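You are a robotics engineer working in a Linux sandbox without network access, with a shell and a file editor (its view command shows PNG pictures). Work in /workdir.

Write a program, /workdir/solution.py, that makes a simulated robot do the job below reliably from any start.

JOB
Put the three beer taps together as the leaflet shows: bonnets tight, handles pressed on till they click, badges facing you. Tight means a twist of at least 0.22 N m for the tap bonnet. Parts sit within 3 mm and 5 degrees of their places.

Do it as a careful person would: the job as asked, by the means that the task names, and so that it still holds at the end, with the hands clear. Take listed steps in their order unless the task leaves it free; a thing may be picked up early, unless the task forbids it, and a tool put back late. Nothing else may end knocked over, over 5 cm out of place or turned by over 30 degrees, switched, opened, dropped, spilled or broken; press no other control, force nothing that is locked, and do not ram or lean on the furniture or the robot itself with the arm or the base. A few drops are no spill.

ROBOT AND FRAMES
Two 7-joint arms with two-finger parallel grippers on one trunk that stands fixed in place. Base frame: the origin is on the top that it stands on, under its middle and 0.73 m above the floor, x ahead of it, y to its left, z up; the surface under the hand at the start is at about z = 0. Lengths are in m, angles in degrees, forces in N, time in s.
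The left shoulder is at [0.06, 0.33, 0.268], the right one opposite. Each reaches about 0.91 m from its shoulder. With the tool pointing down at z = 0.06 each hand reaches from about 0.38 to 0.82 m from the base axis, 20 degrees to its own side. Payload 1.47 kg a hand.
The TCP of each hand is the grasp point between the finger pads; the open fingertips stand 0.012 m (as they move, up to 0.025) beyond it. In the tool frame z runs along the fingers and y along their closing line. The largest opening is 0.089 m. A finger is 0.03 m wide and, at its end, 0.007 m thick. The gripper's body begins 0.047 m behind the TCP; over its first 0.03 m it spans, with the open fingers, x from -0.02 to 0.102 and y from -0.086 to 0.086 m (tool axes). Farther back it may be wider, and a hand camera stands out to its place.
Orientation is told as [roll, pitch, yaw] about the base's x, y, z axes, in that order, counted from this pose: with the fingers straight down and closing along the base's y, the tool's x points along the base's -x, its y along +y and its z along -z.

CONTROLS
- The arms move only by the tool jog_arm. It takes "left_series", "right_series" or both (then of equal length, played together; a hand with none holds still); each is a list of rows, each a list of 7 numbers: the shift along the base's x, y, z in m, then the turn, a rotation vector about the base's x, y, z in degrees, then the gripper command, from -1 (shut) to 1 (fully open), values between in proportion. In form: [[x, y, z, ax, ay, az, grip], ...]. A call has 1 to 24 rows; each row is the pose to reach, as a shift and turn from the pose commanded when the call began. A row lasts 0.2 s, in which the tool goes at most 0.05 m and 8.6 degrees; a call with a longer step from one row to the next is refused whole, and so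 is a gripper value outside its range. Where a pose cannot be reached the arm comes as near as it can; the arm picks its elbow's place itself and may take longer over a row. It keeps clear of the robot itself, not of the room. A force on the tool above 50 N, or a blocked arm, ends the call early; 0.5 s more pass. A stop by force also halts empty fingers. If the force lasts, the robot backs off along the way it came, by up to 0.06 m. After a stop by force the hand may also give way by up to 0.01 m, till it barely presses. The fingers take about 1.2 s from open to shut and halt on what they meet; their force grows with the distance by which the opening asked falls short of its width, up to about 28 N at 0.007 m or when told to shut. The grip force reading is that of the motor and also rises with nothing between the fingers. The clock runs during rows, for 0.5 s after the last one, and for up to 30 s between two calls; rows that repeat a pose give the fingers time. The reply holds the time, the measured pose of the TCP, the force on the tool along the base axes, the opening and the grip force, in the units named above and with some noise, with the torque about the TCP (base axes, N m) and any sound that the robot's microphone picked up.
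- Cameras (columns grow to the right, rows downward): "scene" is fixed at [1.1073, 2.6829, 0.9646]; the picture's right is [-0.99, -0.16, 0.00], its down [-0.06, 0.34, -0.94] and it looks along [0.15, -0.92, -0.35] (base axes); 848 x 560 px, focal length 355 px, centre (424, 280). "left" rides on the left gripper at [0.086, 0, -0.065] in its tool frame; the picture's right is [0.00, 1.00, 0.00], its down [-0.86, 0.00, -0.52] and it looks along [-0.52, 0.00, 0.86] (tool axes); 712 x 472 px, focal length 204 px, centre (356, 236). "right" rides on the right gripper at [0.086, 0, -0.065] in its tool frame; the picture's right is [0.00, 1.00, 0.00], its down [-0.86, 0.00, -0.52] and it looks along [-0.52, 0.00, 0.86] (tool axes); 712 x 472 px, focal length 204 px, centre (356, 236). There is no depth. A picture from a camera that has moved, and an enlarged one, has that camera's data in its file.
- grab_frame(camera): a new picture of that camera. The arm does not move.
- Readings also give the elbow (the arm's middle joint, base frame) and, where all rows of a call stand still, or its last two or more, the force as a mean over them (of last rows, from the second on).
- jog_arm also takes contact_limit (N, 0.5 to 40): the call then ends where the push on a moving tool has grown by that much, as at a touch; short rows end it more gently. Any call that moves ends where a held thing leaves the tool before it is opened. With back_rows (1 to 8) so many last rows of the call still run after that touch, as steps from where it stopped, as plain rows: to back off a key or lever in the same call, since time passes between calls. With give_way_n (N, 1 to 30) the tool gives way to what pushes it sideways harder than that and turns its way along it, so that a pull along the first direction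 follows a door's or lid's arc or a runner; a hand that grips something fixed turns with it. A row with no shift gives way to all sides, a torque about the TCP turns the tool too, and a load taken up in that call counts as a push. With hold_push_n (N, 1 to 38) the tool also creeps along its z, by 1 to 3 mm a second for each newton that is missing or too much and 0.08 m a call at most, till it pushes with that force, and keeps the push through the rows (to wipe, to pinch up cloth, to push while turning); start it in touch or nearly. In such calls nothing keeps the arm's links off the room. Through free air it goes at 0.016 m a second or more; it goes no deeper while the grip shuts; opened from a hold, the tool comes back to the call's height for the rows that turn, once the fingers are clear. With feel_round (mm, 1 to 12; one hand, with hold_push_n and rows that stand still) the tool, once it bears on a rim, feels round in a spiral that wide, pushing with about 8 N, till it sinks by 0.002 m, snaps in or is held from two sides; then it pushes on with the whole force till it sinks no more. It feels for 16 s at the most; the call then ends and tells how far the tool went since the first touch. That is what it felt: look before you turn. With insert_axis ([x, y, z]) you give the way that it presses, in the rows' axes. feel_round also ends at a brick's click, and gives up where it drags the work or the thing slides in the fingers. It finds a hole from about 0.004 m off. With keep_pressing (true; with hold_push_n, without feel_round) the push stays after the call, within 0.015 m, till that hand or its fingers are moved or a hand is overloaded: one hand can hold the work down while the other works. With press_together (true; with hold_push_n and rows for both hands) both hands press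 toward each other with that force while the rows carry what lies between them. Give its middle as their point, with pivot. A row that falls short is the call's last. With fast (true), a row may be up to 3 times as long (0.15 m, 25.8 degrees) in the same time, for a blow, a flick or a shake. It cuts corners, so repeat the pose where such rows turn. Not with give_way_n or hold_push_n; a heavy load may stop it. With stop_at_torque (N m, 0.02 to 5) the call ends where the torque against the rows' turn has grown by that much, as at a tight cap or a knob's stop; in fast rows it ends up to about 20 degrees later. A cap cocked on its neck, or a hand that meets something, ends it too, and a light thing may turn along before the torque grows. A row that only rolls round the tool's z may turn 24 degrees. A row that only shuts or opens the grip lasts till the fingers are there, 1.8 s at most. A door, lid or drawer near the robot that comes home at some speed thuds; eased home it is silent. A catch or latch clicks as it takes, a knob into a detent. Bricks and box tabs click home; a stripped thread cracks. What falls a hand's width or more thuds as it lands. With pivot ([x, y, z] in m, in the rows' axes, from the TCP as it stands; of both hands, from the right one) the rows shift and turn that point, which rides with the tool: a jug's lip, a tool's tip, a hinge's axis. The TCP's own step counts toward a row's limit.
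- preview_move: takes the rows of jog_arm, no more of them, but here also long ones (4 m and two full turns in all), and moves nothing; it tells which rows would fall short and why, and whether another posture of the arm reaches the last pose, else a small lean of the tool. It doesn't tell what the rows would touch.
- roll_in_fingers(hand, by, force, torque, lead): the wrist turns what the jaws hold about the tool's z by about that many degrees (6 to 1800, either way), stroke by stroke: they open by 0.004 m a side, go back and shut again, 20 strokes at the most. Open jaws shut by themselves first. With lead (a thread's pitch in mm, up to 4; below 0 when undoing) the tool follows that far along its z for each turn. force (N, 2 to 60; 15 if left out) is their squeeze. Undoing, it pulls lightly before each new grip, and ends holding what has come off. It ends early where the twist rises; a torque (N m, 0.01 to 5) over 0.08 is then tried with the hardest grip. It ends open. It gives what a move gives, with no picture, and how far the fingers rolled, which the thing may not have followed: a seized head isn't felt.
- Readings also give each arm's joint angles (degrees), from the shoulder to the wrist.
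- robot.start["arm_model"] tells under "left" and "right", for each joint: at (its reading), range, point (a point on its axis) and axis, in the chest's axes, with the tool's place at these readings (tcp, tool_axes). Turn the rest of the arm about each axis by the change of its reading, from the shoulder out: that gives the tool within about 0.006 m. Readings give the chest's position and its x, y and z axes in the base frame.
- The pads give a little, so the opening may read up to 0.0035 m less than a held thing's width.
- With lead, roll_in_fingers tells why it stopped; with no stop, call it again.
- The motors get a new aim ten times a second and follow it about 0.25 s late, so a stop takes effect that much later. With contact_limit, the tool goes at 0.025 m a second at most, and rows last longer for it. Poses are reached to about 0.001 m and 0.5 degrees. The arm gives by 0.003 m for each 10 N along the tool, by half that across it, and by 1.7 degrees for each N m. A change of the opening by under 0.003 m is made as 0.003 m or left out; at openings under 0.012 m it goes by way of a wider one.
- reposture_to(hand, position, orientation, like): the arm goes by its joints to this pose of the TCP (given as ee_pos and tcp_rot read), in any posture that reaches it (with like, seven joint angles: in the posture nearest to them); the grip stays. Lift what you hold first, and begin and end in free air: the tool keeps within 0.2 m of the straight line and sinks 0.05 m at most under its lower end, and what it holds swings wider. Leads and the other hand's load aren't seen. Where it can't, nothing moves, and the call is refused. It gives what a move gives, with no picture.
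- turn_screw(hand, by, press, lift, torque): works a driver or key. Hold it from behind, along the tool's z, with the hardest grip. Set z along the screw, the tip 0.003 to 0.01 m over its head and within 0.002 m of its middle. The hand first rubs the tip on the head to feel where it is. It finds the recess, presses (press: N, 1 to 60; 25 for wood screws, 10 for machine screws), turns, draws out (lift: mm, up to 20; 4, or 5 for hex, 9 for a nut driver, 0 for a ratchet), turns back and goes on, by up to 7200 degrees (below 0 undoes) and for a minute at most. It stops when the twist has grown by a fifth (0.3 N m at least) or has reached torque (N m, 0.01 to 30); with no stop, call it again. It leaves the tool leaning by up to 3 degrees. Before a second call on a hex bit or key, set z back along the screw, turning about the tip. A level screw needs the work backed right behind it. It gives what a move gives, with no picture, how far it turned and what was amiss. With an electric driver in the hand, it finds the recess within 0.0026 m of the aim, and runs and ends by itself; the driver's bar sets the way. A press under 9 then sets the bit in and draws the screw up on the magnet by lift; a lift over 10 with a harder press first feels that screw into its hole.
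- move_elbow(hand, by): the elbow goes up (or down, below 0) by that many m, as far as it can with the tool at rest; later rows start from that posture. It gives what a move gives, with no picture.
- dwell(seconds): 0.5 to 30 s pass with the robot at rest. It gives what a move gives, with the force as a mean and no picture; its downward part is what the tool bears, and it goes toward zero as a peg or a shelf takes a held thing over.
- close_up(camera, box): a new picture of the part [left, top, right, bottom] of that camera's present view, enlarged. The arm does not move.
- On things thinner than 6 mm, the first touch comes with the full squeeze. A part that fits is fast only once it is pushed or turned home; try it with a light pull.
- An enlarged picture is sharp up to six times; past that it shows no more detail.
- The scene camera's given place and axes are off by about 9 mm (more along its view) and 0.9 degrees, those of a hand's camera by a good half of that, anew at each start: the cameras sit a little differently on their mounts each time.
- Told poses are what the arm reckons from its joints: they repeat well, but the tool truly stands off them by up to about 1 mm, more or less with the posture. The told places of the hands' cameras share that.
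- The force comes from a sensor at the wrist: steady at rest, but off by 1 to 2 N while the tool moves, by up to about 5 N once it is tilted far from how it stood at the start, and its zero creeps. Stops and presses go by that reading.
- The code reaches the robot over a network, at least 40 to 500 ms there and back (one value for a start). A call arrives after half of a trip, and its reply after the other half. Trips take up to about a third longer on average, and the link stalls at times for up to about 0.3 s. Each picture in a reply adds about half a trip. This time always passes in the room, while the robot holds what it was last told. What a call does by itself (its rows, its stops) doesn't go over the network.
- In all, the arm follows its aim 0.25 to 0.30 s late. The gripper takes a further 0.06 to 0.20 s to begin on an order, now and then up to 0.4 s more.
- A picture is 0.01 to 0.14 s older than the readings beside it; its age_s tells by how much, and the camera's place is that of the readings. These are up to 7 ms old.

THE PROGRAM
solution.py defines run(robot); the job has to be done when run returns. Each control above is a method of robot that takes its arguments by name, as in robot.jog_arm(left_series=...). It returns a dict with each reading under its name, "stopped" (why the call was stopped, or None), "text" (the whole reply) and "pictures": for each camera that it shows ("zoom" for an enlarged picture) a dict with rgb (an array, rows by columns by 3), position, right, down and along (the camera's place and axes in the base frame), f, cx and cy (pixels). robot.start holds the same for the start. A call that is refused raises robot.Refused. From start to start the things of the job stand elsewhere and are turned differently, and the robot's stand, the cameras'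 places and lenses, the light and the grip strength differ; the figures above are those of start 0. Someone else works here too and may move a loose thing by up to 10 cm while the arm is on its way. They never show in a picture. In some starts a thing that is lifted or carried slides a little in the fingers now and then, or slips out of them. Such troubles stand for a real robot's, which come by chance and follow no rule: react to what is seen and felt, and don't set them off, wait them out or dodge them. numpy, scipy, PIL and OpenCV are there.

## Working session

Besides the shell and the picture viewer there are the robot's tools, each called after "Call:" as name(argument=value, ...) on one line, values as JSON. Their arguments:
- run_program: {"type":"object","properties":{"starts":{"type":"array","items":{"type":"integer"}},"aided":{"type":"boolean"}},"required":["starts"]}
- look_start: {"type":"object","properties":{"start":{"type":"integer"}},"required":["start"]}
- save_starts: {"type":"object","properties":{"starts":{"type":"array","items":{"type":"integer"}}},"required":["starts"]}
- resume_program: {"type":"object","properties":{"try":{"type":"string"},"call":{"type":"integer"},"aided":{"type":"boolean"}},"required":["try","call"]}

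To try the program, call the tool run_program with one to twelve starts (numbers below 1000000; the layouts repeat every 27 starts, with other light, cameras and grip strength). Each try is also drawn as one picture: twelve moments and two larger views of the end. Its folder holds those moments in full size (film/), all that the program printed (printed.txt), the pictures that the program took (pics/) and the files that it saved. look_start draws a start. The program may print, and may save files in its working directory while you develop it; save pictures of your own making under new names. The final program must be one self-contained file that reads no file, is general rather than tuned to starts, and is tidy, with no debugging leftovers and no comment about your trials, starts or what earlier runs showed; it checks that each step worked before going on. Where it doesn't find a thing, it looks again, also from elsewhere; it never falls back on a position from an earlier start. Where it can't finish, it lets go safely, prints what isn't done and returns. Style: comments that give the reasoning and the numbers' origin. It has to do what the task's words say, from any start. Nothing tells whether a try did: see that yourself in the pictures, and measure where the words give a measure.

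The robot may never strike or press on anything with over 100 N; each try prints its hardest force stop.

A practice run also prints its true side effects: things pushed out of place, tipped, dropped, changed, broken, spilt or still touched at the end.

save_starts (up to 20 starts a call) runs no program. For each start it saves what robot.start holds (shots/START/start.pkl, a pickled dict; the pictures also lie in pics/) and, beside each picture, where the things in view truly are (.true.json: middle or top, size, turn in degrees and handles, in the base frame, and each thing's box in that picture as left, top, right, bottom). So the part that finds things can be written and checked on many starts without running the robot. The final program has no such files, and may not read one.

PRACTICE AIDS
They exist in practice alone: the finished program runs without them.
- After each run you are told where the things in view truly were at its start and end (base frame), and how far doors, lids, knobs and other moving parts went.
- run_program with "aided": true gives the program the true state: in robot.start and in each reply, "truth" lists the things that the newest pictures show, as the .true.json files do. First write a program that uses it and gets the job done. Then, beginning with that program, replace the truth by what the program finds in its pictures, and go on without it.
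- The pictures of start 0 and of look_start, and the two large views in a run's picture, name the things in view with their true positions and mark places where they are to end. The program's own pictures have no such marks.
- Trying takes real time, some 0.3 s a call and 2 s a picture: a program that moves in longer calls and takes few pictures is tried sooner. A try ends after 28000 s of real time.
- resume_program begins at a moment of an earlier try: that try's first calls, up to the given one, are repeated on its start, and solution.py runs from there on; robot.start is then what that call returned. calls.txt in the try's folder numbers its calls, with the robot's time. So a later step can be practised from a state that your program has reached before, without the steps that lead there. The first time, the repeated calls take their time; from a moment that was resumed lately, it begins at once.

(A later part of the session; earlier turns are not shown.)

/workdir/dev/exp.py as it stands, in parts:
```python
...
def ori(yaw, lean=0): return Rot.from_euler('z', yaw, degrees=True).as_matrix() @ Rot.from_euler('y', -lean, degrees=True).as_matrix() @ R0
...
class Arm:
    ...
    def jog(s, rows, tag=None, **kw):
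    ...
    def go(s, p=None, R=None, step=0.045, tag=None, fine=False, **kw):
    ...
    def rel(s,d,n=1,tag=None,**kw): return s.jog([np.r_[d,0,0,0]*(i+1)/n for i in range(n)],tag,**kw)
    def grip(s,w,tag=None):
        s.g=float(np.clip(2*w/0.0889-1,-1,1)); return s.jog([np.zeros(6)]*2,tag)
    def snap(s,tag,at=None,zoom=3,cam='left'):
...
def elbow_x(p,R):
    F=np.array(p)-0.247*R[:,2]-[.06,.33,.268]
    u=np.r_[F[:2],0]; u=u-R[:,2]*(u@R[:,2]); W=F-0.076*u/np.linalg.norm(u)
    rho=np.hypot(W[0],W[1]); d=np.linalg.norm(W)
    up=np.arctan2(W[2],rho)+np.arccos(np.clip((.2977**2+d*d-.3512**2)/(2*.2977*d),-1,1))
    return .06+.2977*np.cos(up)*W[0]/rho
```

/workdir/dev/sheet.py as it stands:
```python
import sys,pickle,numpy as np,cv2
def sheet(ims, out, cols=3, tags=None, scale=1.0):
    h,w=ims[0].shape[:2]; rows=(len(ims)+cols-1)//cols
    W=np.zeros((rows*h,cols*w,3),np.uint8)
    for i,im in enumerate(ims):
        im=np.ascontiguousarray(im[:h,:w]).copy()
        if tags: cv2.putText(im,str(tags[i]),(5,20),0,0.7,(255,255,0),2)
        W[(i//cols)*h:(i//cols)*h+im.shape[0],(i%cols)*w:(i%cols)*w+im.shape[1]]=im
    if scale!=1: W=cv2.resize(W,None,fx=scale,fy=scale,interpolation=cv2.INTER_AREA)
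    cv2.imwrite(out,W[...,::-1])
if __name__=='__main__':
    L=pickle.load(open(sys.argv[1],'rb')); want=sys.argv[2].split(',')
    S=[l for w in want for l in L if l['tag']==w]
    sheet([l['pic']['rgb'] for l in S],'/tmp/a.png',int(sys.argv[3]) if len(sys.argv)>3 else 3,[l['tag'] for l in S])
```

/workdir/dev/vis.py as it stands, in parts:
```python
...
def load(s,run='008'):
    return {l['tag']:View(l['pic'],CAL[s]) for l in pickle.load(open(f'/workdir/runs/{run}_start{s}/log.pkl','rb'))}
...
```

```bash
cd /workdir; head -30 runs/018_start0/printed.txt; tail -2 runs/018_start0/calls.txt; python3 dev/sheet.py runs/018_start0/log.pkl c0,c2,c4,c5 2
```

```text
[-0.1, 0.2, 130.2]
   elbow [-0.0001, 0.3309, 0.5601] [-25.2, -19.2, -30.5, 141.1, -11.3, 56.1, -97.7]
up t238 [0.2605, 0.6408, 0.2193] e [ 0.   0.6 -0.7] [-0.3  0.2  0.1] F [-0.2, -0.2, -0.3] M [0.04, -0.02, -0.01] w 0.0484 0.1 []
   elbow [0.003, 0.317, 0.5599] [-32.8, -20.0, -22.4, 136.9, -8.4, 62.2, -49.9]
over collar t244 [0.3026, 0.8774, 0.1191] e [-0.4  0.4 -0.9] [-0.1 -0.  -0. ] F [-0.4, -0.2, -0.5] M [0.06, -0.06, 0.0] w 0.0344 0.0 []
   elbow [0.1869, 0.488, 0.4861] [-44.6, 33.7, -26.8, 92.5, 17.2, 57.9, -76.7]
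   truth tap piston [0.26, 0.64, 0.114] [0.075, 0.152] yaw 74.0 tilt 0
   truth tap bonnet [0.26, 0.64, 0.108] [0.097, 0.118] yaw 61.0 tilt 0
down t248 [0.3024, 0.8775, 0.0344] e [-0.6  0.5 -1.1] [-0.1 -0.  -0. ] F [-0.4, -0.1, -0.2] M [0.02, -0.05, 0.0] w 0.0344 0.0 []
   truth tap piston [0.26, 0.64, 0.114] [0.075, 0.152] yaw 74.0 tilt 0
   truth tap bonnet [0.26, 0.64, 0.108] [0.097, 0.118] yaw 61.0 tilt 0
shut t251 [0.3025, 0.8775, 0.0346] e [-0.5  0.5 -0.9] [ 0.  0. -0.] F [-0.2, -0.1, -0.1] M [0.03, -0.02, 0.0] w 0.0199 28.1 []
   truth tap piston [0.26, 0.64, 0.114] [0.075, 0.152] yaw 74.0 tilt 0
   truth tap bonnet [0.26, 0.64, 0.108] [0.097, 0.118] yaw 61.0 tilt 0
lift t253 [0.3023, 0.8778, 0.0595] e [-0.7  0.8 -0.5] [ 0.  0. -0.] F [-0.3, -0.3, -0.7] M [0.06, -0.05, 0.01] w 0.0199 27.7 []
   truth brass collar [0.303, 0.877, 0.189] [0.183, 0.195] yaw 92.0 tilt 0
   truth tap piston [0.26, 0.64, 0.114] [0.075, 0.152] yaw 74.0 tilt 0
   truth tap bonnet [0.26, 0.64, 0.108] [0.097, 0.118] yaw 61.0 tilt 0
hover t260 [0.2601, 0.6406, 0.1872] e [-0.4  0.4 -0.8] [ 0.  0. -0.] F [-0.3, -0.2, -0.6] M [0.03, -0.05, 0.0] w 0.0199 27.8 []
   truth red seal [0.26, 0.64, 0.11] [0.105, 0.114] yaw 72.0 tilt 0
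   truth brass collar [0.261, 0.641, 0.167] [0.161, 0.173] yaw 92.0 tilt 0
   truth tap piston [0.26, 0.64, 0.114] [0.075, 0.152] yaw 74.0 tilt 0
   truth tap bonnet [0.26, 0.64, 0.108] [0.097, 0.118] yaw 61.0 tilt 0
in t261 [0.2601, 0.6406, 0.1842] e [-0.4  0.4 -0.8] [0.  0.  0.1] F [-0.4, -0.1, -0.6] M [0.04, -0.04, 0.01] w 0.0199 27.7 []
in t262 [0.2599, 0.6405, 0.1808] e [-0.6  0.3 -1.2] [-0.1 -0.   0.1] F [-0.1, -0.2, -0.3] M [0.04, -0.02, 0.01] w 0.0199 27.6 []
in t264 [0.2604, 0.6407, 0.1779] e [-0.1  0.5 -1.1] [0.  0.  0.1] F [-0.4, -0.2, -0.6] M [0.06, -0.07, 0.01] w 0.0199 28.1 []
in t265 [0.2602, 0.6408, 0.1749] e [-0.3  0.6 -1.1] [ 0.  0. -0.] F [-0.4, -0.4, -0.3] M [0.07, -0.05, -0.01] w 0.0199 27.8 []
in t266 [0.2601, 0.6408, 0.1725] e [-0.4  0.6 -0.5] [0.  0.  0.1] F [-0.6, -0.2, -0.4] M [0.04, -0.09, 0.0] w 0.0199 27.6 []
in t267 [0.2603, 0.6408, 0.1692] e [-0.2  0.6 -0.8] [0.  0.  0.1] F [-0.1, -0.2, -0.6] M [0.02, -0.02, 0.0] w 0.0199 27.8 []
in t268 [0.2606, 0.641, 0.1663] e [ 0.1  0.8 -0.7] [0.  0.  0.1] F [-0.2, -0.3, -0.4] M [0.06, -0.04, 0.0] w 0.0199 27.4 []
169 278.4 s jog_arm
170 278.8 s close_up
```

View /tmp/a.png

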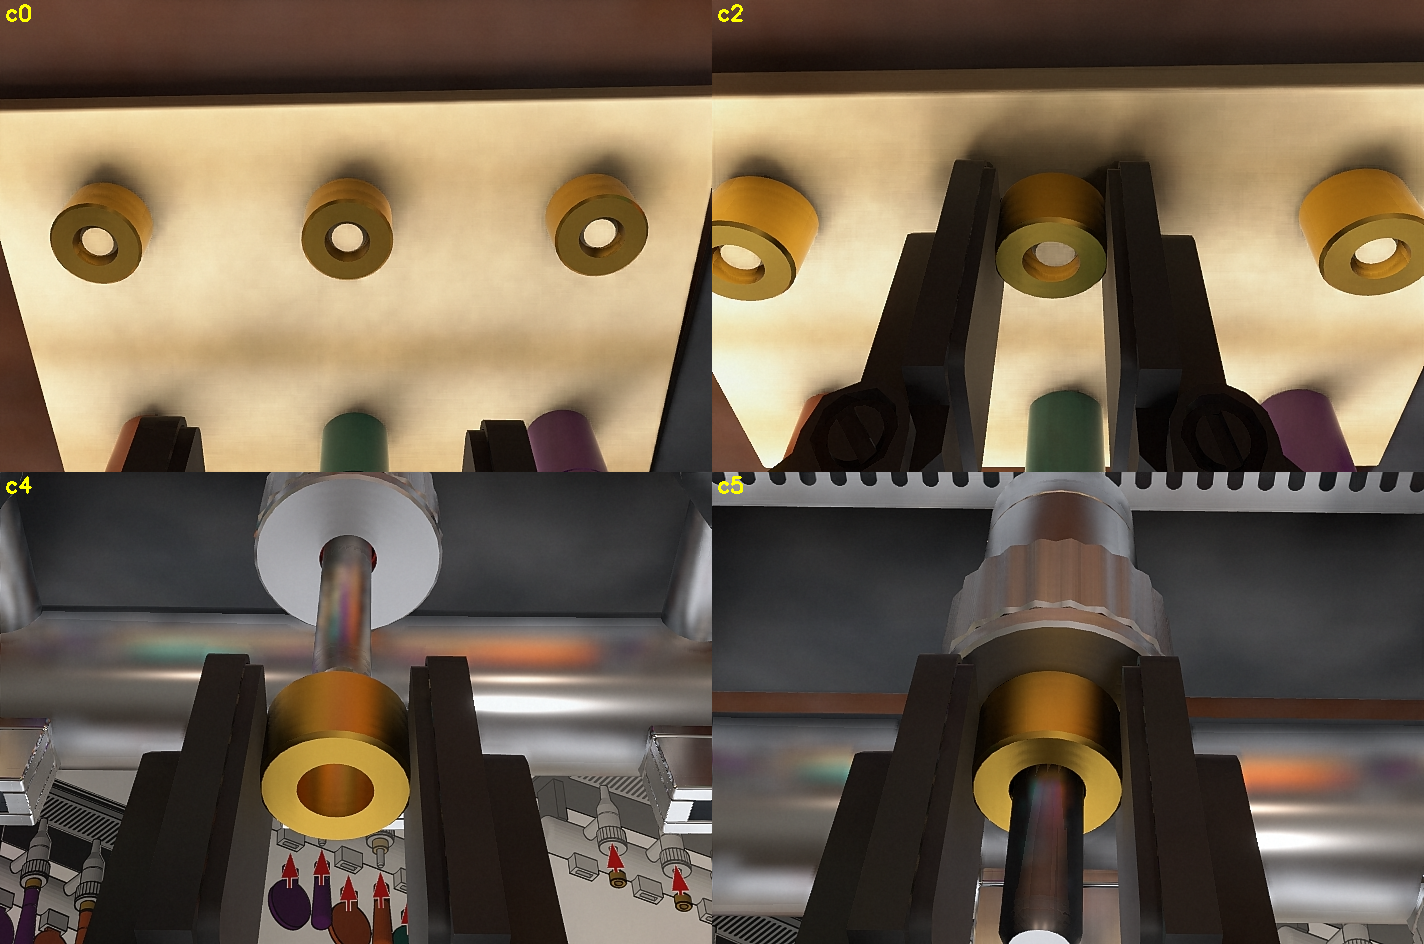

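```bash
cd /workdir; python3 - <<'E'
import sys; sys.path.insert(0,'dev')
from exp import *
for y in (.55,.64,.73):
  for z in (.2,.26,.32,.36):
    print(y,z,[round(elbow_x([x,y,z],ori(-90)),3) for x in (.19,.26,.33)],[round(elbow_x([x,y,z],ori(-180)),3) for x in (.19,.26,.33)])
E
cat dev/exp.py > solution.py; cat >> solution.py <<'E'
def run(robot):
    a=Arm(robot,g=-1); T=np.array([.2605,.6402])
    def el(): print('   elbow',a.last['left_elbow'],a.last['left_joint angles'])
    a.rel([0,0,-.004],2,tag='seat',contact_limit=5); a.snap('c6',a.p+[0,0,-.025],4)
    a.grip(.034,'open'); a.go([*T,.21],ori(-180)); a.snap('c7',[*T,.13],4)
    B=np.array([.392,.553]); a.grip(.03)
    a.go([*B,.21],ori(-96)); a.go([*B,.15],tag='over badge'); el(); a.snap('b0',[*B,.06],3)
    a.go([*B,.11]); a.go([*B,.085],tag='down',contact_limit=5); a.snap('b1',[*B,.06],2)
    a.grip(0,'shut'); a.snap('b2',[*B,.06],2)
    a.go([*B,.12],step=.01,tag='lift'); a.go([*B,.26]); a.snap('b3',a.p+[0,0,-.04],2)
    S=T-[.07,0]
    a.go([*S,.26],ori(-90)); a.go([*S,.202],tag='hover'); el(); a.snap('b4',a.p+[0,0,-.06],3)
    for i in range(12):
        a.rel([0,0,-.003],1,tag='in',contact_limit=12)
        if a.last['stopped']: break
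    a.jog([np.zeros(6)]*3,'rest'); a.snap('b5',a.p+[0,0,-.05],3)
E
```

```text
0.55 0.2 [np.float64(-0.024), np.float64(-0.019), np.float64(0.013)] [np.float64(-0.024), np.float64(-0.019), np.float64(0.013)]
0.55 0.26 [np.float64(-0.027), np.float64(-0.027), np.float64(0.001)] [np.float64(-0.027), np.float64(-0.027), np.float64(0.001)]
0.55 0.32 [np.float64(-0.025), np.float64(-0.026), np.float64(-0.001)] [np.float64(-0.025), np.float64(-0.026), np.float64(-0.001)]
0.55 0.36 [np.float64(-0.022), np.float64(-0.023), np.float64(0.002)] [np.float64(-0.022), np.float64(-0.023), np.float64(0.002)]
0.64 0.2 [np.float64(0.032), np.float64(0.039), np.float64(0.063)] [np.float64(0.032), np.float64(0.039), np.float64(0.063)]
0.64 0.26 [np.float64(0.026), np.float64(0.031), np.float64(0.053)] [np.float64(0.026), np.float64(0.031), np.float64(0.053)]
0.64 0.32 [np.float64(0.025), np.float64(0.028), np.float64(0.049)] [np.float64(0.025), np.float64(0.028), np.float64(0.049)]
0.64 0.36 [np.float64(0.026), np.float64(0.03), np.float64(0.051)] [np.float64(0.026), np.float64(0.03), np.float64(0.051)]
0.73 0.2 [np.float64(0.064), np.float64(0.078), np.float64(0.101)] [np.float64(0.064), np.float64(0.078), np.float64(0.101)]
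0.73 0.26 [np.float64(0.059), np.float64(0.071), np.float64(0.093)] [np.float64(0.059), np.float64(0.071), np.float64(0.093)]
0.73 0.32 [np.float64(0.058), np.float64(0.069), np.float64(0.091)] [np.float64(0.058), np.float64(0.069), np.float64(0.091)]
0.73 0.36 [np.float64(0.059), np.float64(0.07), np.float64(0.093)] [np.float64(0.059), np.float64(0.07), np.float64(0.093)]
```

Call:
resume_program(try="018_start0", call=169, aided=true)

```text
start 0: the program ran to its end; ended at 325 s after 34 calls; force stops 0; side effects: font badge stout is still touched; picture: runs/019_start0/film.png
truly, at the start (base frame, m): tap piston middle [0.196, 0.294, 0.047], turned 73.0 degrees; red seal middle [0.258, 0.275, 0.013], turned 73.0 degrees; brass collar middle [0.304, 0.822, 0.014], turned 92.0 degrees; teal badge middle [0.411, 0.732, 0.048], turned 84.0 degrees; tap piston middle [0.212, 0.346, 0.047], turned 73.0 degrees; red seal middle [0.274, 0.328, 0.013], turned 73.0 degrees; brass collar middle [0.303, 0.877, 0.014], turned 92.0 degrees; orange badge middle [0.392, 0.553, 0.048], turned 84.0 degrees; tap piston middle [0.227, 0.399, 0.047], turned 73.0 degrees; red seal middle [0.29, 0.38, 0.013], turned 73.0 degrees; brass collar middle [0.301, 0.932, 0.014], turned 92.0 degrees; purple badge middle [0.401, 0.642, 0.048], turned 84.0 degrees; tap bonnet middle [0.316, 0.252, 0.019], turned 73.0 degrees; teal tap handle middle [0.237, 0.875, 0.049], turned 92.0 degrees; tap bonnet middle [0.333, 0.31, 0.019], turned 73.0 degrees; orange tap handle middle [0.235, 0.93, 0.049], turned 92.0 degrees
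truly, at the end (base frame, m): tap piston middle [0.196, 0.293, 0.047], turned 73.0 degrees; red seal middle [0.258, 0.275, 0.013], turned 73.0 degrees; brass collar middle [0.304, 0.822, 0.014], turned 92.0 degrees; teal badge middle [0.411, 0.732, 0.048], turned 84.0 degrees; tap piston middle [0.212, 0.346, 0.047], turned 73.0 degrees; brass collar middle [0.261, 0.641, 0.124], turned 92.0 degrees; orange badge middle [0.191, 0.641, 0.14], turned 90.0 degrees; tap piston middle [0.26, 0.64, 0.114], turned 74.0 degrees; red seal middle [0.29, 0.38, 0.013], turned 73.0 degrees; brass collar middle [0.301, 0.932, 0.014], turned 92.0 degrees; purple badge middle [0.401, 0.642, 0.048], turned 84.0 degrees; tap bonnet middle [0.316, 0.252, 0.019], turned 73.0 degrees; teal tap handle middle [0.237, 0.875, 0.049], turned 92.0 degrees; tap bonnet middle [0.26, 0.64, 0.107], turned 61.0 degrees; orange tap handle middle [0.235, 0.93, 0.049], turned 92.0 degrees; tap bonnet middle [0.351, 0.368, 0.019], turned 73.0 degrees
 truth tap bonnet [0.26, 0.64, 0.107] [0.097, 0.118] yaw 61.0 tilt 0
hover t308 [0.1903, 0.6398, 0.2018] e [-0.2 -0.4 -0.2] [ 0.   0.  -0.1] F [0.0, -0.2, -0.8] M [0.07, 0.01, -0.01] w 0.0081 27.5 []
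   elbow [-0.0101, 0.2812, 0.5531] [-46.8, -26.0, -18.9, 145.0, -9.4, 60.1, 30.8]
   truth brass collar [0.261, 0.641, 0.124] [0.118, 0.13] yaw 92.0 tilt 0
   truth orange badge [0.19, 0.64, 0.164] [0.125, 0.204] yaw 90.0 tilt 0
   truth tap piston [0.26, 0.64, 0.114] [0.075, 0.152] yaw 74.0 tilt 1
   truth tap bonnet [0.26, 0.64, 0.107] [0.097, 0.118] yaw 61.0 tilt 0
in t309 [0.1899, 0.64, 0.1986] e [-0.6 -0.2 -0.4] [ 0.   0.  -0.1] F [-0.2, -0.2, -0.6] M [0.02, -0.03, 0.0] w 0.0081 27.5 []
in t311 [0.1899, 0.6399, 0.1953] e [-0.6 -0.3 -0.7] [ 0.   0.  -0.1] F [-0.1, -0.2, -0.6] M [0.03, -0.01, -0.01] w 0.0081 28.2 []
in t312 [0.1899, 0.64, 0.1933] e [-0.6 -0.2  0.3] [ 0.   0.  -0.1] F [-0.1, 0.0, -0.5] M [0.02, -0.02, 0.0] w 0.0081 28.0 []
in t313 [0.19, 0.64, 0.1895] e [-0.5 -0.2 -0.5] [ 0.   0.  -0.1] F [0.1, 0.1, -0.6] M [0.01, -0.04, 0.01] w 0.0081 27.6 []
in t314 [0.1901, 0.6399, 0.1864] e [-0.4 -0.3 -0.6] [ 0.   0.  -0.1] F [0.0, 0.1, -0.5] M [0.01, -0.02, 0.0] w 0.0081 27.5 []
in t315 [0.1901, 0.6398, 0.1843] e [-0.4 -0.4  0.3] [ 0.   0.  -0.1] F [-0.1, 0.1, -0.6] M [0.04, -0.02, 0.01] w 0.0081 28.4 []
in t316 [0.1903, 0.6402, 0.1809] e [-0.2  0.  -0.1] [ 0.   0.  -0.1] F [0.0, 0.0, -0.6] M [0.01, -0.01, 0.0] w 0.0081 28.1 []
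in t318 [0.1902, 0.6401, 0.1779] e [-0.3 -0.1 -0.1] [ 0.   0.  -0.1] F [0.0, 0.0, -0.5] M [0.01, 0.0, 0.01] w 0.0081 28.2 []
in t319 [0.1904, 0.6405, 0.177] e [-0.1  0.3  2. ] [ 0.   0.  -0.1] F [-0.5, -0.8, 3.7] M [-0.04, 0.0, 0.02] w 0.0081 27.9 []
in t320 [0.1906, 0.6406, 0.177] e [0.1 0.4 5. ] [-0.   0.1 -0. ] F [-2.2, -2.1, 9.9] M [-0.15, 0.11, 0.01] w 0.0081 28.0 []
in t321 [0.191, 0.6411, 0.1767] e [0.5 0.9 7.7] [ 0.   0.  -0.1] F [-1.8, -4.5, 15.6] M [-0.22, 0.08, 0.02] w 0.0081 27.7 []
in t322 [0.191, 0.6412, 0.1767] e [ 0.5  1.  10.7] [ 0.   0.  -0.1] F [-3.1, -7.7, 22.3] M [-0.31, 0.14, 0.0] w 0.0081 28.1 []
rest t324 [0.191, 0.6412, 0.1767] e [ 0.5  1.  10.7] [ 0.   0.  -0.2] F [-3.1, -7.8, 22.1] M [-0.3, 0.12, -0.02] w 0.0081 27.2 []
   truth brass collar [0.261, 0.641, 0.124] [0.118, 0.13] yaw 92.0 tilt 0
   truth orange badge [0.191, 0.641, 0.14] [0.1, 0.179] yaw 90.0 tilt 0
   truth tap piston [0.26, 0.64, 0.114] [0.075, 0.152] yaw 74.0 tilt 1
   truth tap bonnet [0.26, 0.64, 0.107] [0.097, 0.118] yaw 61.0 tilt 0
```

```bash
cd /workdir; grep -v truth runs/019_start0/printed.txt | head -12; tail -2 runs/019_start0/calls.txt; python3 dev/sheet.py runs/019_start0/log.pkl b0,b2,b4,b5 2
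cat dev/exp.py > solution.py; cat >> solution.py <<'E'
def run(robot):
    a=Arm(robot,g=-1); T=np.array([.2605,.6402])
    def el(): print('   elbow',a.last['left_elbow'],a.last['left_joint angles'])
    a.jog([np.zeros(6)]*2,'sync')
    a.grip(.03,'open'); a.go([.19,.64,.26],ori(-90)); a.go([*T,.26],ori(-180)); a.snap('b6',[.19,.64,.14],3)
    H=np.array([.235,.930]); a.grip(.045)
    a.go([*H,.26]); a.go([*H,.16],tag='over handle'); el(); a.snap('h0',[*H,.06],3)
    a.go([*H,.12]); a.go([*H,.075],tag='down',contact_limit=5); a.snap('h1',[*H,.06],2)
    a.grip(0,'shut'); a.snap('h2',[*H,.06],2)
    a.go([*H,.12],step=.01,tag='lift'); a.go([*H,.27]); a.snap('h3',a.p+[0,0,-.04],2)
    a.go([*T,.27]); a.go([*T,.228],tag='hover'); el(); a.snap('h4',a.p+[0,0,-.06],3)
    for i in range(22):
        a.rel([0,0,-.002],1,tag='in',contact_limit=12)
        if a.last['stopped'] or a.last['left_force'][2]>33: break
    a.jog([np.zeros(6)]*3,'rest'); a.snap('h5',a.p+[0,0,-.06],3)
E
```

```text
seat t280 [0.2604, 0.641, 0.1446] e [-0.1  0.1  0. ] [0. 0. 0.] F [-0.4, -0.5, 0.0] M [0.05, -0.03, 0.01] w 0.0199 27.9 ["stopped in row 2 (left hand): the force on the tool changed by as much as was asked; 's line, as far along as the tool got"]
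open t282 [0.2604, 0.641, 0.1445] e [-0.1  0.1 -0.1] [0. 0. 0.] F [-0.2, 0.0, -0.3] M [0.01, -0.04, 0.01] w 0.0339 0.1 []
over badge t291 [0.392, 0.5527, 0.1495] e [ 0.  -0.3 -0.5] [-0.1  0.1  0.2] F [-0.1, -0.1, -0.5] M [0.03, -0.02, 0.0] w 0.03 0.1 []
   elbow [0.073, 0.3389, 0.5651] [-33.2, -7.1, -0.7, 138.5, -0.1, 48.6, 50.4]
down t296 [0.3915, 0.5531, 0.0845] e [-0.5  0.1 -0.5] [-0.1  0.1  0.2] F [0.0, 0.0, -0.1] M [0.02, 0.02, 0.01] w 0.03 0.1 []
shut t298 [0.3916, 0.5532, 0.0846] e [-0.4  0.2 -0.4] [-0.1  0.   0.2] F [0.0, -0.2, -0.1] M [0.05, -0.01, 0.01] w 0.0081 27.7 []
lift t301 [0.3923, 0.5531, 0.1194] e [ 0.3  0.1 -0.6] [-0.1  0.   0.2] F [-0.2, -0.4, -0.8] M [0.07, -0.04, 0.0] w 0.0081 27.5 []
hover t308 [0.1903, 0.6398, 0.2018] e [-0.2 -0.4 -0.2] [ 0.   0.  -0.1] F [0.0, -0.2, -0.8] M [0.07, 0.01, -0.01] w 0.0081 27.5 []
   elbow [-0.0101, 0.2812, 0.5531] [-46.8, -26.0, -18.9, 145.0, -9.4, 60.1, 30.8]
in t309 [0.1899, 0.64, 0.1986] e [-0.6 -0.2 -0.4] [ 0.   0.  -0.1] F [-0.2, -0.2, -0.6] M [0.02, -0.03, 0.0] w 0.0081 27.5 []
in t311 [0.1899, 0.6399, 0.1953] e [-0.6 -0.3 -0.7] [ 0.   0.  -0.1] F [-0.1, -0.2, -0.6] M [0.03, -0.01, -0.01] w 0.0081 28.2 []
in t312 [0.1899, 0.64, 0.1933] e [-0.6 -0.2  0.3] [ 0.   0.  -0.1] F [-0.1, 0.0, -0.5] M [0.02, -0.02, 0.0] w 0.0081 28.0 []
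202 324.0 s jog_arm
203 324.4 s close_up
```

View /tmp/a.png

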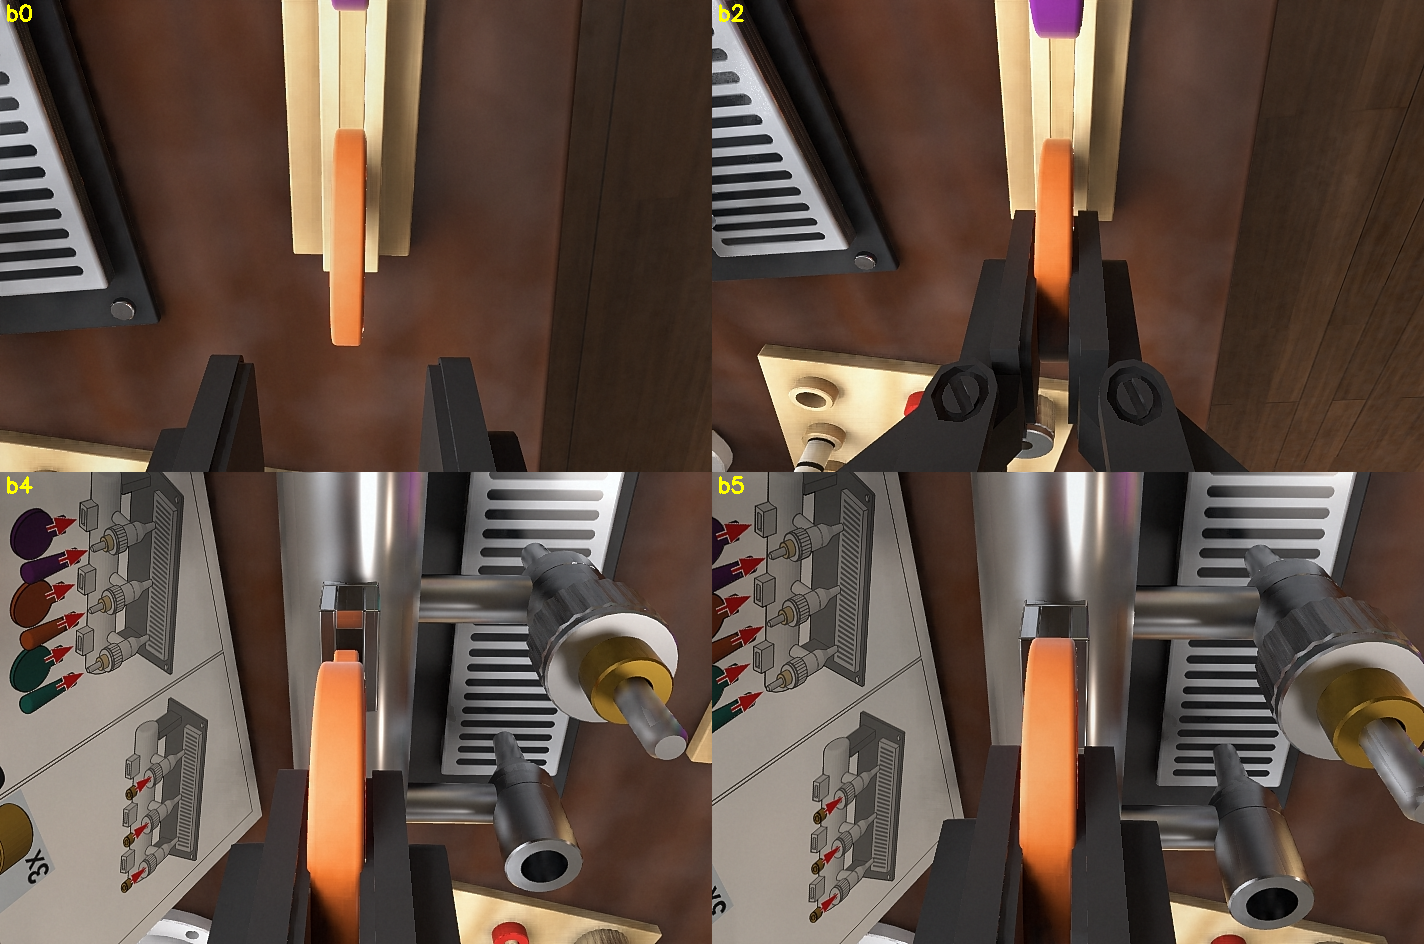

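Call:
resume_program(try="019_start0", call=197, aided=true)

```text
start 0: the program ran to its end; ended at 381 s after 44 calls; force stops 0; side effects: font handle stout is still touched; picture: runs/020_start0/film.png
truly, at the start (base frame, m): tap piston middle [0.196, 0.294, 0.047], turned 73.0 degrees; red seal middle [0.258, 0.275, 0.013], turned 73.0 degrees; brass collar middle [0.304, 0.822, 0.014], turned 92.0 degrees; teal badge middle [0.411, 0.732, 0.048], turned 84.0 degrees; tap piston middle [0.212, 0.346, 0.047], turned 73.0 degrees; red seal middle [0.274, 0.328, 0.013], turned 73.0 degrees; brass collar middle [0.303, 0.877, 0.014], turned 92.0 degrees; orange badge middle [0.392, 0.553, 0.048], turned 84.0 degrees; tap piston middle [0.227, 0.399, 0.047], turned 73.0 degrees; red seal middle [0.29, 0.38, 0.013], turned 73.0 degrees; brass collar middle [0.301, 0.932, 0.014], turned 92.0 degrees; purple badge middle [0.401, 0.642, 0.048], turned 84.0 degrees; tap bonnet middle [0.316, 0.252, 0.019], turned 73.0 degrees; teal tap handle middle [0.237, 0.875, 0.049], turned 92.0 degrees; tap bonnet middle [0.333, 0.31, 0.019], turned 73.0 degrees; orange tap handle middle [0.235, 0.93, 0.049], turned 92.0 degrees
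truly, at the end (base frame, m): tap piston middle [0.196, 0.293, 0.047], turned 73.0 degrees; red seal middle [0.258, 0.275, 0.013], turned 73.0 degrees; brass collar middle [0.304, 0.822, 0.014], turned 92.0 degrees; teal badge middle [0.411, 0.732, 0.048], turned 84.0 degrees; tap piston middle [0.212, 0.346, 0.047], turned 73.0 degrees; brass collar middle [0.261, 0.641, 0.124], turned 92.0 degrees; orange badge middle [0.19, 0.639, 0.14], turned 90.0 degrees; tap piston middle [0.261, 0.641, 0.113], turned 74.0 degrees; red seal middle [0.29, 0.38, 0.013], turned 73.0 degrees; brass collar middle [0.301, 0.932, 0.014], turned 92.0 degrees; purple badge middle [0.401, 0.642, 0.048], turned 84.0 degrees; tap bonnet middle [0.316, 0.252, 0.019], turned 73.0 degrees; teal tap handle middle [0.237, 0.875, 0.049], turned 92.0 degrees; tap bonnet middle [0.26, 0.64, 0.107], turned 61.0 degrees; orange tap handle middle [0.262, 0.642, 0.172], turned 92.0 degrees; tap bonnet middle [0.351, 0.368, 0.019], turned 73.0 degrees
 [0.261, 0.6402, 0.2144] e [0.5 0.  0.4] [-0.1  0.  -0.1] F [0.1, -0.2, -0.7] M [0.05, 0.01, 0.01] w 0.0244 28.3 []
in t361 [0.2609, 0.64, 0.2118] e [ 0.4 -0.2 -0.2] [-0.1  0.  -0.1] F [0.0, -0.2, -0.6] M [0.04, 0.0, 0.0] w 0.0244 28.3 []
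in t362 [0.261, 0.6401, 0.2096] e [ 0.5 -0.1 -0.4] [-0.1  0.  -0.1] F [0.0, 0.0, -0.7] M [0.01, 0.02, 0.01] w 0.0244 27.9 []
in t364 [0.2607, 0.64, 0.2075] e [ 0.2 -0.2 -0.5] [-0.1  0.  -0.1] F [-0.2, -0.2, -0.8] M [0.04, -0.03, 0.0] w 0.0244 27.8 []
in t365 [0.2609, 0.6401, 0.2055] e [ 0.4 -0.1 -0.5] [-0.1  0.  -0.1] F [-0.1, -0.2, -1.0] M [0.04, 0.0, 0.01] w 0.0244 28.0 []
in t366 [0.2608, 0.64, 0.2042] e [ 0.3 -0.2  0.2] [-0.1  0.  -0.1] F [0.0, 0.0, -0.8] M [0.01, 0.02, -0.01] w 0.0244 27.8 []
in t367 [0.2609, 0.6401, 0.2022] e [ 0.4 -0.1  0.2] [-0.1  0.  -0.1] F [0.0, -0.2, -0.8] M [0.06, 0.0, 0.01] w 0.0244 28.0 []
in t368 [0.2608, 0.64, 0.2002] e [ 0.3 -0.2  0.2] [-0.1  0.  -0.1] F [0.0, 0.0, -1.0] M [0.04, 0.0, 0.0] w 0.0244 27.2 []
in t370 [0.2608, 0.6404, 0.1995] e [0.3 0.2 1.5] [-0.1  0.  -0.1] F [-0.5, -0.7, 2.9] M [0.02, 0.05, 0.0] w 0.0244 27.5 []
in t371 [0.2607, 0.6407, 0.1994] e [0.2 0.5 3.4] [-0.1 -0.1 -0.1] F [-0.1, -0.9, 5.0] M [-0.03, -0.01, 0.01] w 0.0244 27.7 []
in t372 [0.2619, 0.6409, 0.199] e [1.4 0.7 5. ] [-0.  -0.1 -0.1] F [-1.1, -1.4, 8.5] M [-0.05, 0.06, 0.0] w 0.0244 28.1 []
in t373 [0.2623, 0.641, 0.1988] e [1.8 0.8 6.8] [ 0.1 -0.2 -0.1] F [-0.6, -2.1, 11.9] M [-0.07, 0.04, 0.0] w 0.0244 28.0 []
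in t374 [0.2622, 0.6412, 0.1977] e [1.7 1.  7.7] [-0.  -0.4 -0.1] F [-1.2, -3.1, 14.6] M [-0.17, 0.0, 0.0] w 0.0244 28.0 ['heard: snap']
in t376 [0.2623, 0.6416, 0.1977] e [1.8 1.4 9.7] [-0.  -0.4 -0.1] F [-1.8, -3.4, 17.8] M [-0.22, 0.03, 0.0] w 0.0244 27.6 []
in t377 [0.2628, 0.6424, 0.1975] e [ 2.3  2.2 11.5] [ 0.1 -0.5 -0.1] F [-2.9, -4.4, 21.0] M [-0.2, -0.01, 0.0] w 0.0244 27.4 []
in t378 [0.263, 0.6429, 0.1974] e [ 2.5  2.7 13.4] [ 0.3 -0.6 -0.1] F [-2.1, -3.8, 22.6] M [-0.17, 0.01, 0.0] w 0.0244 27.5 []
rest t380 [0.2631, 0.6429, 0.1974] e [ 2.6  2.7 13.4] [ 0.3 -0.6 -0.1] F [-2.0, -3.8, 22.4] M [-0.13, 0.0, 0.0] w 0.0244 27.4 []
   truth brass collar [0.261, 0.641, 0.124] [0.118, 0.13] yaw 92.0 tilt 0
   truth orange badge [0.19, 0.639, 0.14] [0.1, 0.179] yaw 90.0 tilt 0
   truth tap piston [0.261, 0.641, 0.113] [0.074, 0.152] yaw 74.0 tilt 2
   truth tap bonnet [0.26, 0.64, 0.107] [0.097, 0.118] yaw 61.0 tilt 0
   truth orange tap handle [0.262, 0.642, 0.172] [0.13, 0.213] yaw 92.0 tilt 2
```

```bash
cd /workdir; python3 dev/sheet.py runs/020_start0/log.pkl b6,h0,h2,h4 2; python3 - <<'E'
import pickle,numpy as np
for s in range(20):
    d=pickle.load(open(f'/workdir/shots/{s}/start.pkl','rb'))
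    print(s,d['left_ee_pos'],d['left_tcp_rot'],d['left_joint angles'],d['right_ee_pos'],round(d['pictures']['left']['f'],1))
for r in ('007_start0','009_start0','015_start0'):
    print(r,[l['tag'] for l in pickle.load(open(f'/workdir/runs/{r}/log.pkl','rb'))])
E
ls runs/020_start0 runs/020_start0/pics | head -30; cat runs/020_start0/pics/$(ls runs/020_start0/pics | grep json | tail -1)
```

```text
0 [0.0687, 0.7303, 0.3662] [0.0, 0.0, 0.0] [-88.6, -14.7, -0.2, 109.5, -0.1, 85.1, 91.2] [0.3841, 0.0742, 0.3706] 203.9
1 [0.0684, 0.7303, 0.3393] [0.0, 0.0, 0.0] [-86.8, -15.2, -1.7, 114.4, -0.5, 80.8, 91.6] [0.3191, 0.0264, 0.3845] 203.9
2 [0.069, 0.7304, 0.3799] [0.0, 0.0, -0.1] [-87.3, -14.3, -1.2, 106.9, -0.3, 87.4, 91.5] [0.3902, 0.0331, 0.3001] 203.9
3 [0.068, 0.7302, 0.3968] [0.1, -0.1, 0.1] [-86.3, -13.7, -2.2, 103.5, -0.4, 90.1, 91.6] [0.3874, 0.057, 0.3505] 203.9
4 [0.0684, 0.7303, 0.3103] [-0.1, -0.2, 0.1] [-87.3, -15.2, -1.4, 119.2, -0.2, 76.1, 91.5] [0.4626, 0.0051, 0.3574] 203.9
5 [0.069, 0.7304, 0.394] [0.0, 0.0, 0.0] [-84.8, -13.7, -3.4, 104.0, -0.8, 89.7, 92.0] [0.3155, 0.0563, 0.3875] 203.9
6 [0.0683, 0.7304, 0.3669] [0.0, 0.0, 0.0] [-86.7, -14.6, -1.8, 109.3, -0.5, 85.3, 91.6] [0.317, 0.0453, 0.3795] 203.9
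7 [0.0678, 0.7306, 0.3527] [0.0, -0.1, 0.0] [-86.3, -15.0, -2.2, 112.0, -0.5, 82.9, 91.6] [0.3893, 0.0435, 0.3502] 203.9
8 [0.0683, 0.7303, 0.3281] [0.0, 0.0, 0.0] [-86.7, -15.3, -1.8, 116.3, -0.5, 79.0, 91.6] [0.3885, 0.0495, 0.3318] 203.9
9 [0.0685, 0.7306, 0.3001] [0.0, 0.0, 0.0] [-86.7, -15.2, -1.8, 120.8, -0.5, 74.4, 91.6] [0.3899, 0.0331, 0.3612] 203.9
10 [0.0685, 0.7299, 0.3599] [0.0, 0.0, 0.0] [-87.0, -14.9, -1.5, 110.7, -0.4, 84.1, 91.5] [0.392, 0.0161, 0.3899] 203.9
11 [0.0688, 0.7304, 0.3265] [0.0, 0.0, 0.0] [-86.7, -15.3, -1.8, 116.6, -0.5, 78.7, 91.6] [0.3187, 0.0328, 0.3689] 203.9
12 [0.0684, 0.7305, 0.3786] [0.0, 0.0, 0.0] [-86.0, -14.3, -2.4, 107.1, -0.6, 87.1, 91.7] [0.3873, 0.0605, 0.3279] 203.9
13 [0.0689, 0.7302, 0.3138] [0.0, 0.0, -0.1] [-86.7, -15.3, -1.8, 118.7, -0.5, 76.6, 91.6] [0.3886, 0.0461, 0.3267] 203.9
14 [0.069, 0.7299, 0.3886] [-0.1, 0.0, -0.1] [-86.8, -13.9, -1.6, 105.0, -0.4, 89.0, 91.6] [0.3905, 0.0295, 0.3151] 203.9
15 [0.0689, 0.7304, 0.398] [0.0, 0.0, 0.0] [-87.9, -13.5, -0.7, 103.2, -0.2, 90.3, 91.4] [0.4621, 0.0231, 0.3611] 203.9
16 [0.0681, 0.7306, 0.3963] [0.0, 0.0, 0.0] [-84.8, -13.6, -3.4, 103.5, -0.8, 90.1, 92.0] [0.3886, 0.0479, 0.3481] 203.9
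17 [0.0688, 0.7303, 0.3513] [0.0, 0.0, 0.0] [-86.9, -15.0, -1.6, 112.3, -0.4, 82.7, 91.6] [0.391, 0.0227, 0.3859] 203.9
18 [0.0681, 0.7302, 0.3027] [-0.1, 0.0, 0.0] [-87.3, -15.2, -1.3, 120.4, -0.4, 74.9, 91.5] [0.4627, 0.0081, 0.3471] 203.9
19 [0.0686, 0.7304, 0.3412] [0.0, 0.0, 0.0] [-86.9, -15.2, -1.6, 114.1, -0.4, 81.0, 91.6] [0.4551, 0.0852, 0.2885] 203.9
007_start0 ['font', 'bore', 'socket', 'font2', 'tapside', 'badgefront', 'font3', 'badgefront2', 'tapside2', 'b2', 'collar', 'handle', 'b1', 'bonnet', 'seal', 'piston']
009_start0 ['g0', 'g1', 'g2', 'pre', 'held0', 'held1', 'hover', 'in', 'done']
015_start0 ['seal1', 'seal2', 'bon1', 'bon2']
runs/020_start0:
calls.txt
film
film.png
log.pkl
pics
printed.txt
solution.py

runs/020_start0/pics:
245_zoom.json
245_zoom.png
249_zoom.json
249_zoom.png
252_zoom.json
252_zoom.png
254_zoom.json
254_zoom.png
258_zoom.json
258_zoom.png
261_zoom.json
261_zoom.png
286_zoom.json
286_zoom.png
{"position": [0.3483, 0.6425, 0.2637], "right": [-0.0013, -1.0, -0.0037], "down": [-0.8621, -0.0007, 0.5068], "along": [-0.5068, 0.0039, -0.8621], "f": 612.5, "cx": 357.5, "cy": 201.5, "age_s": 0.028}
```

View /tmp/a.png

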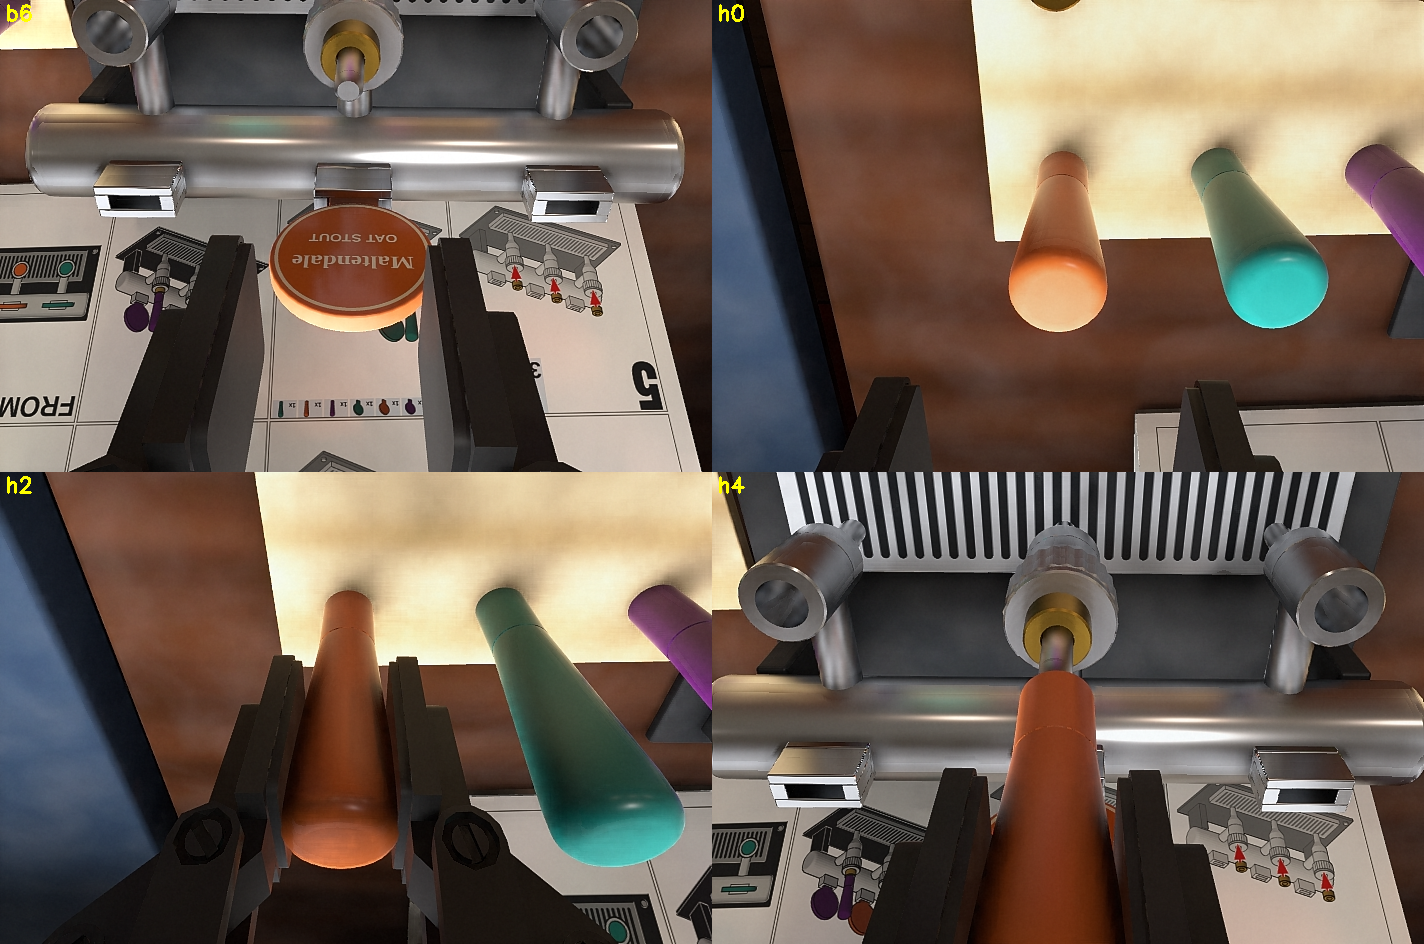

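```bash
cd /workdir; python3 - <<'E'
import pickle,sys; sys.path.insert(0,'dev')
from sheet import sheet
A={l['tag']:l['pic']['rgb'] for r in ('007_start0','009_start0','015_start0') for l in pickle.load(open(f'runs/{r}/log.pkl','rb'))}
t=['piston','bonnet','socket','held1','seal2','bon2']
sheet([A[k] for k in t],'/tmp/a.png',2,t)
E
```

```text
(no output)
```

View /tmp/a.png

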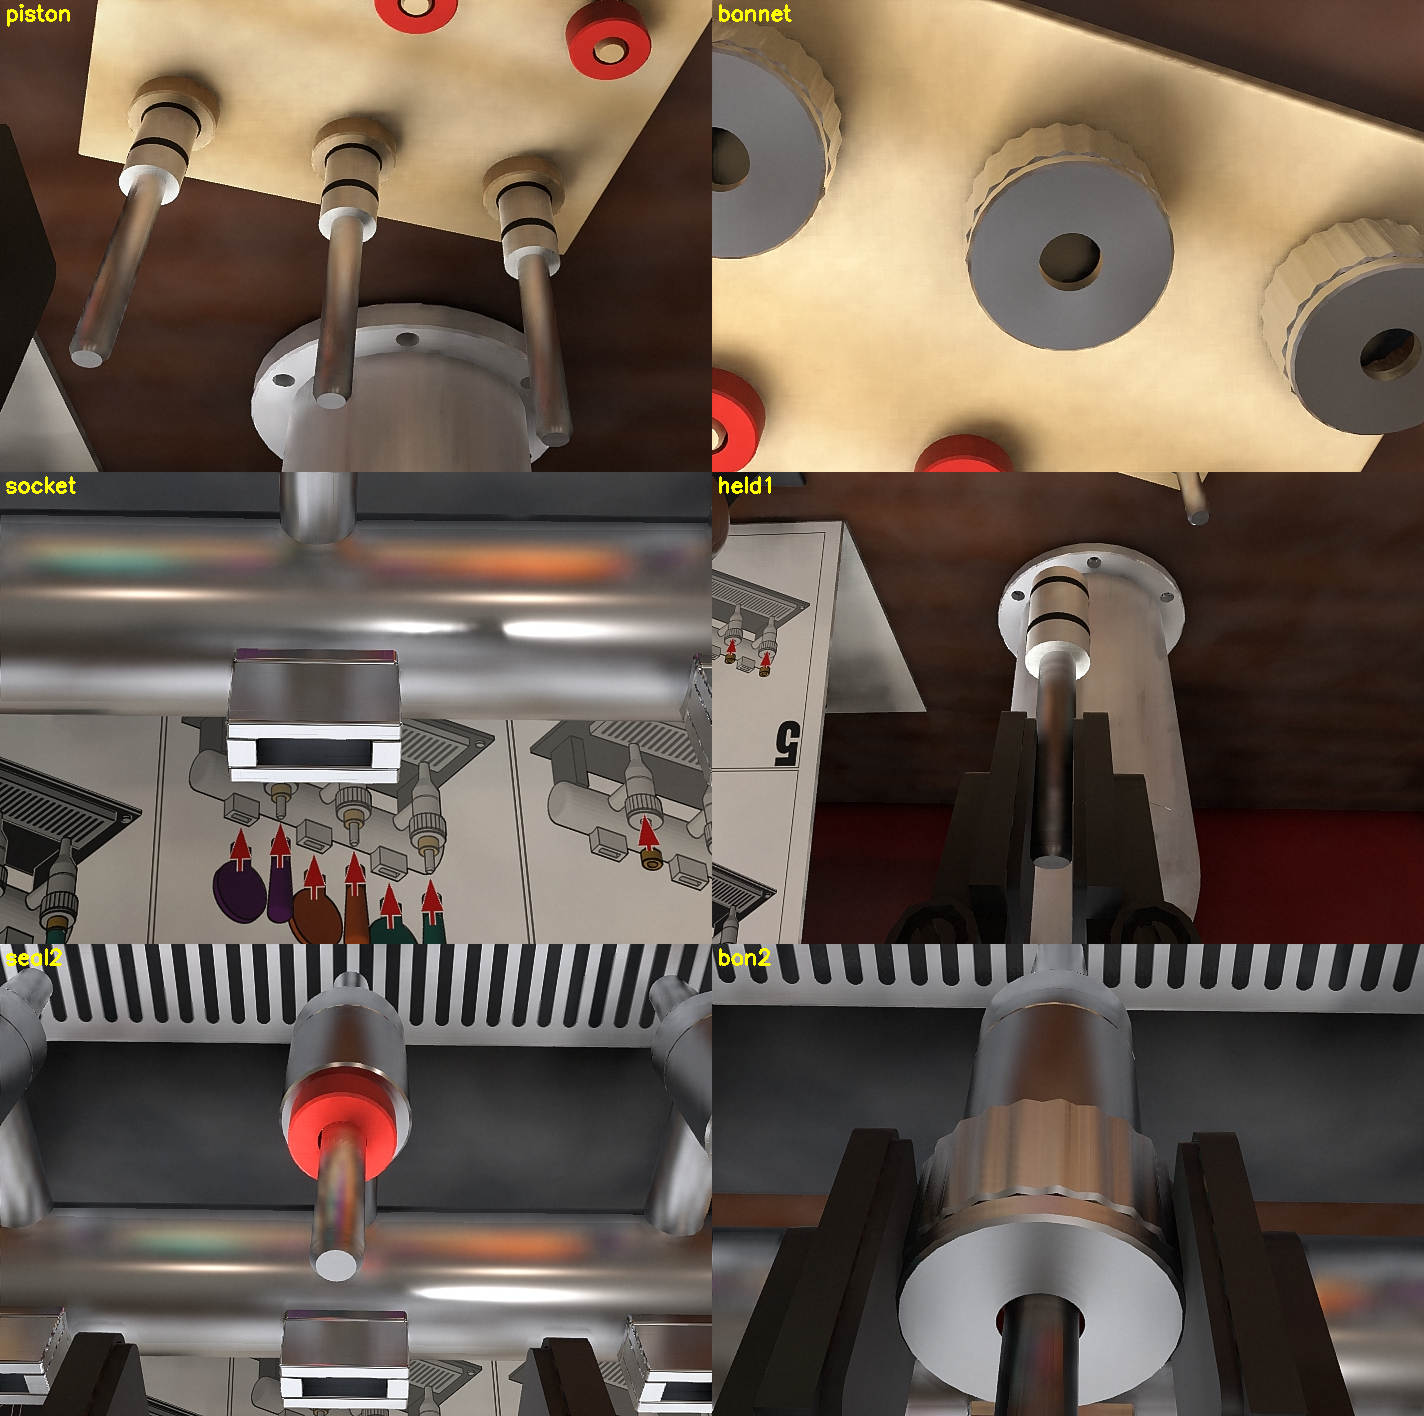

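```bash
cd /workdir; python3 - <<'E'
import pickle,sys; sys.path.insert(0,'dev')
from sheet import sheet
S=(0,1,3,8,13,18)
A=[{l['tag']:l['pic']['rgb'] for l in pickle.load(open(f'runs/008_start{s}/log.pkl','rb'))}['top'] for s in S]
sheet([a[:330] for a in A],'/tmp/a.png',2,S)
E
```

```text
(no output)
```

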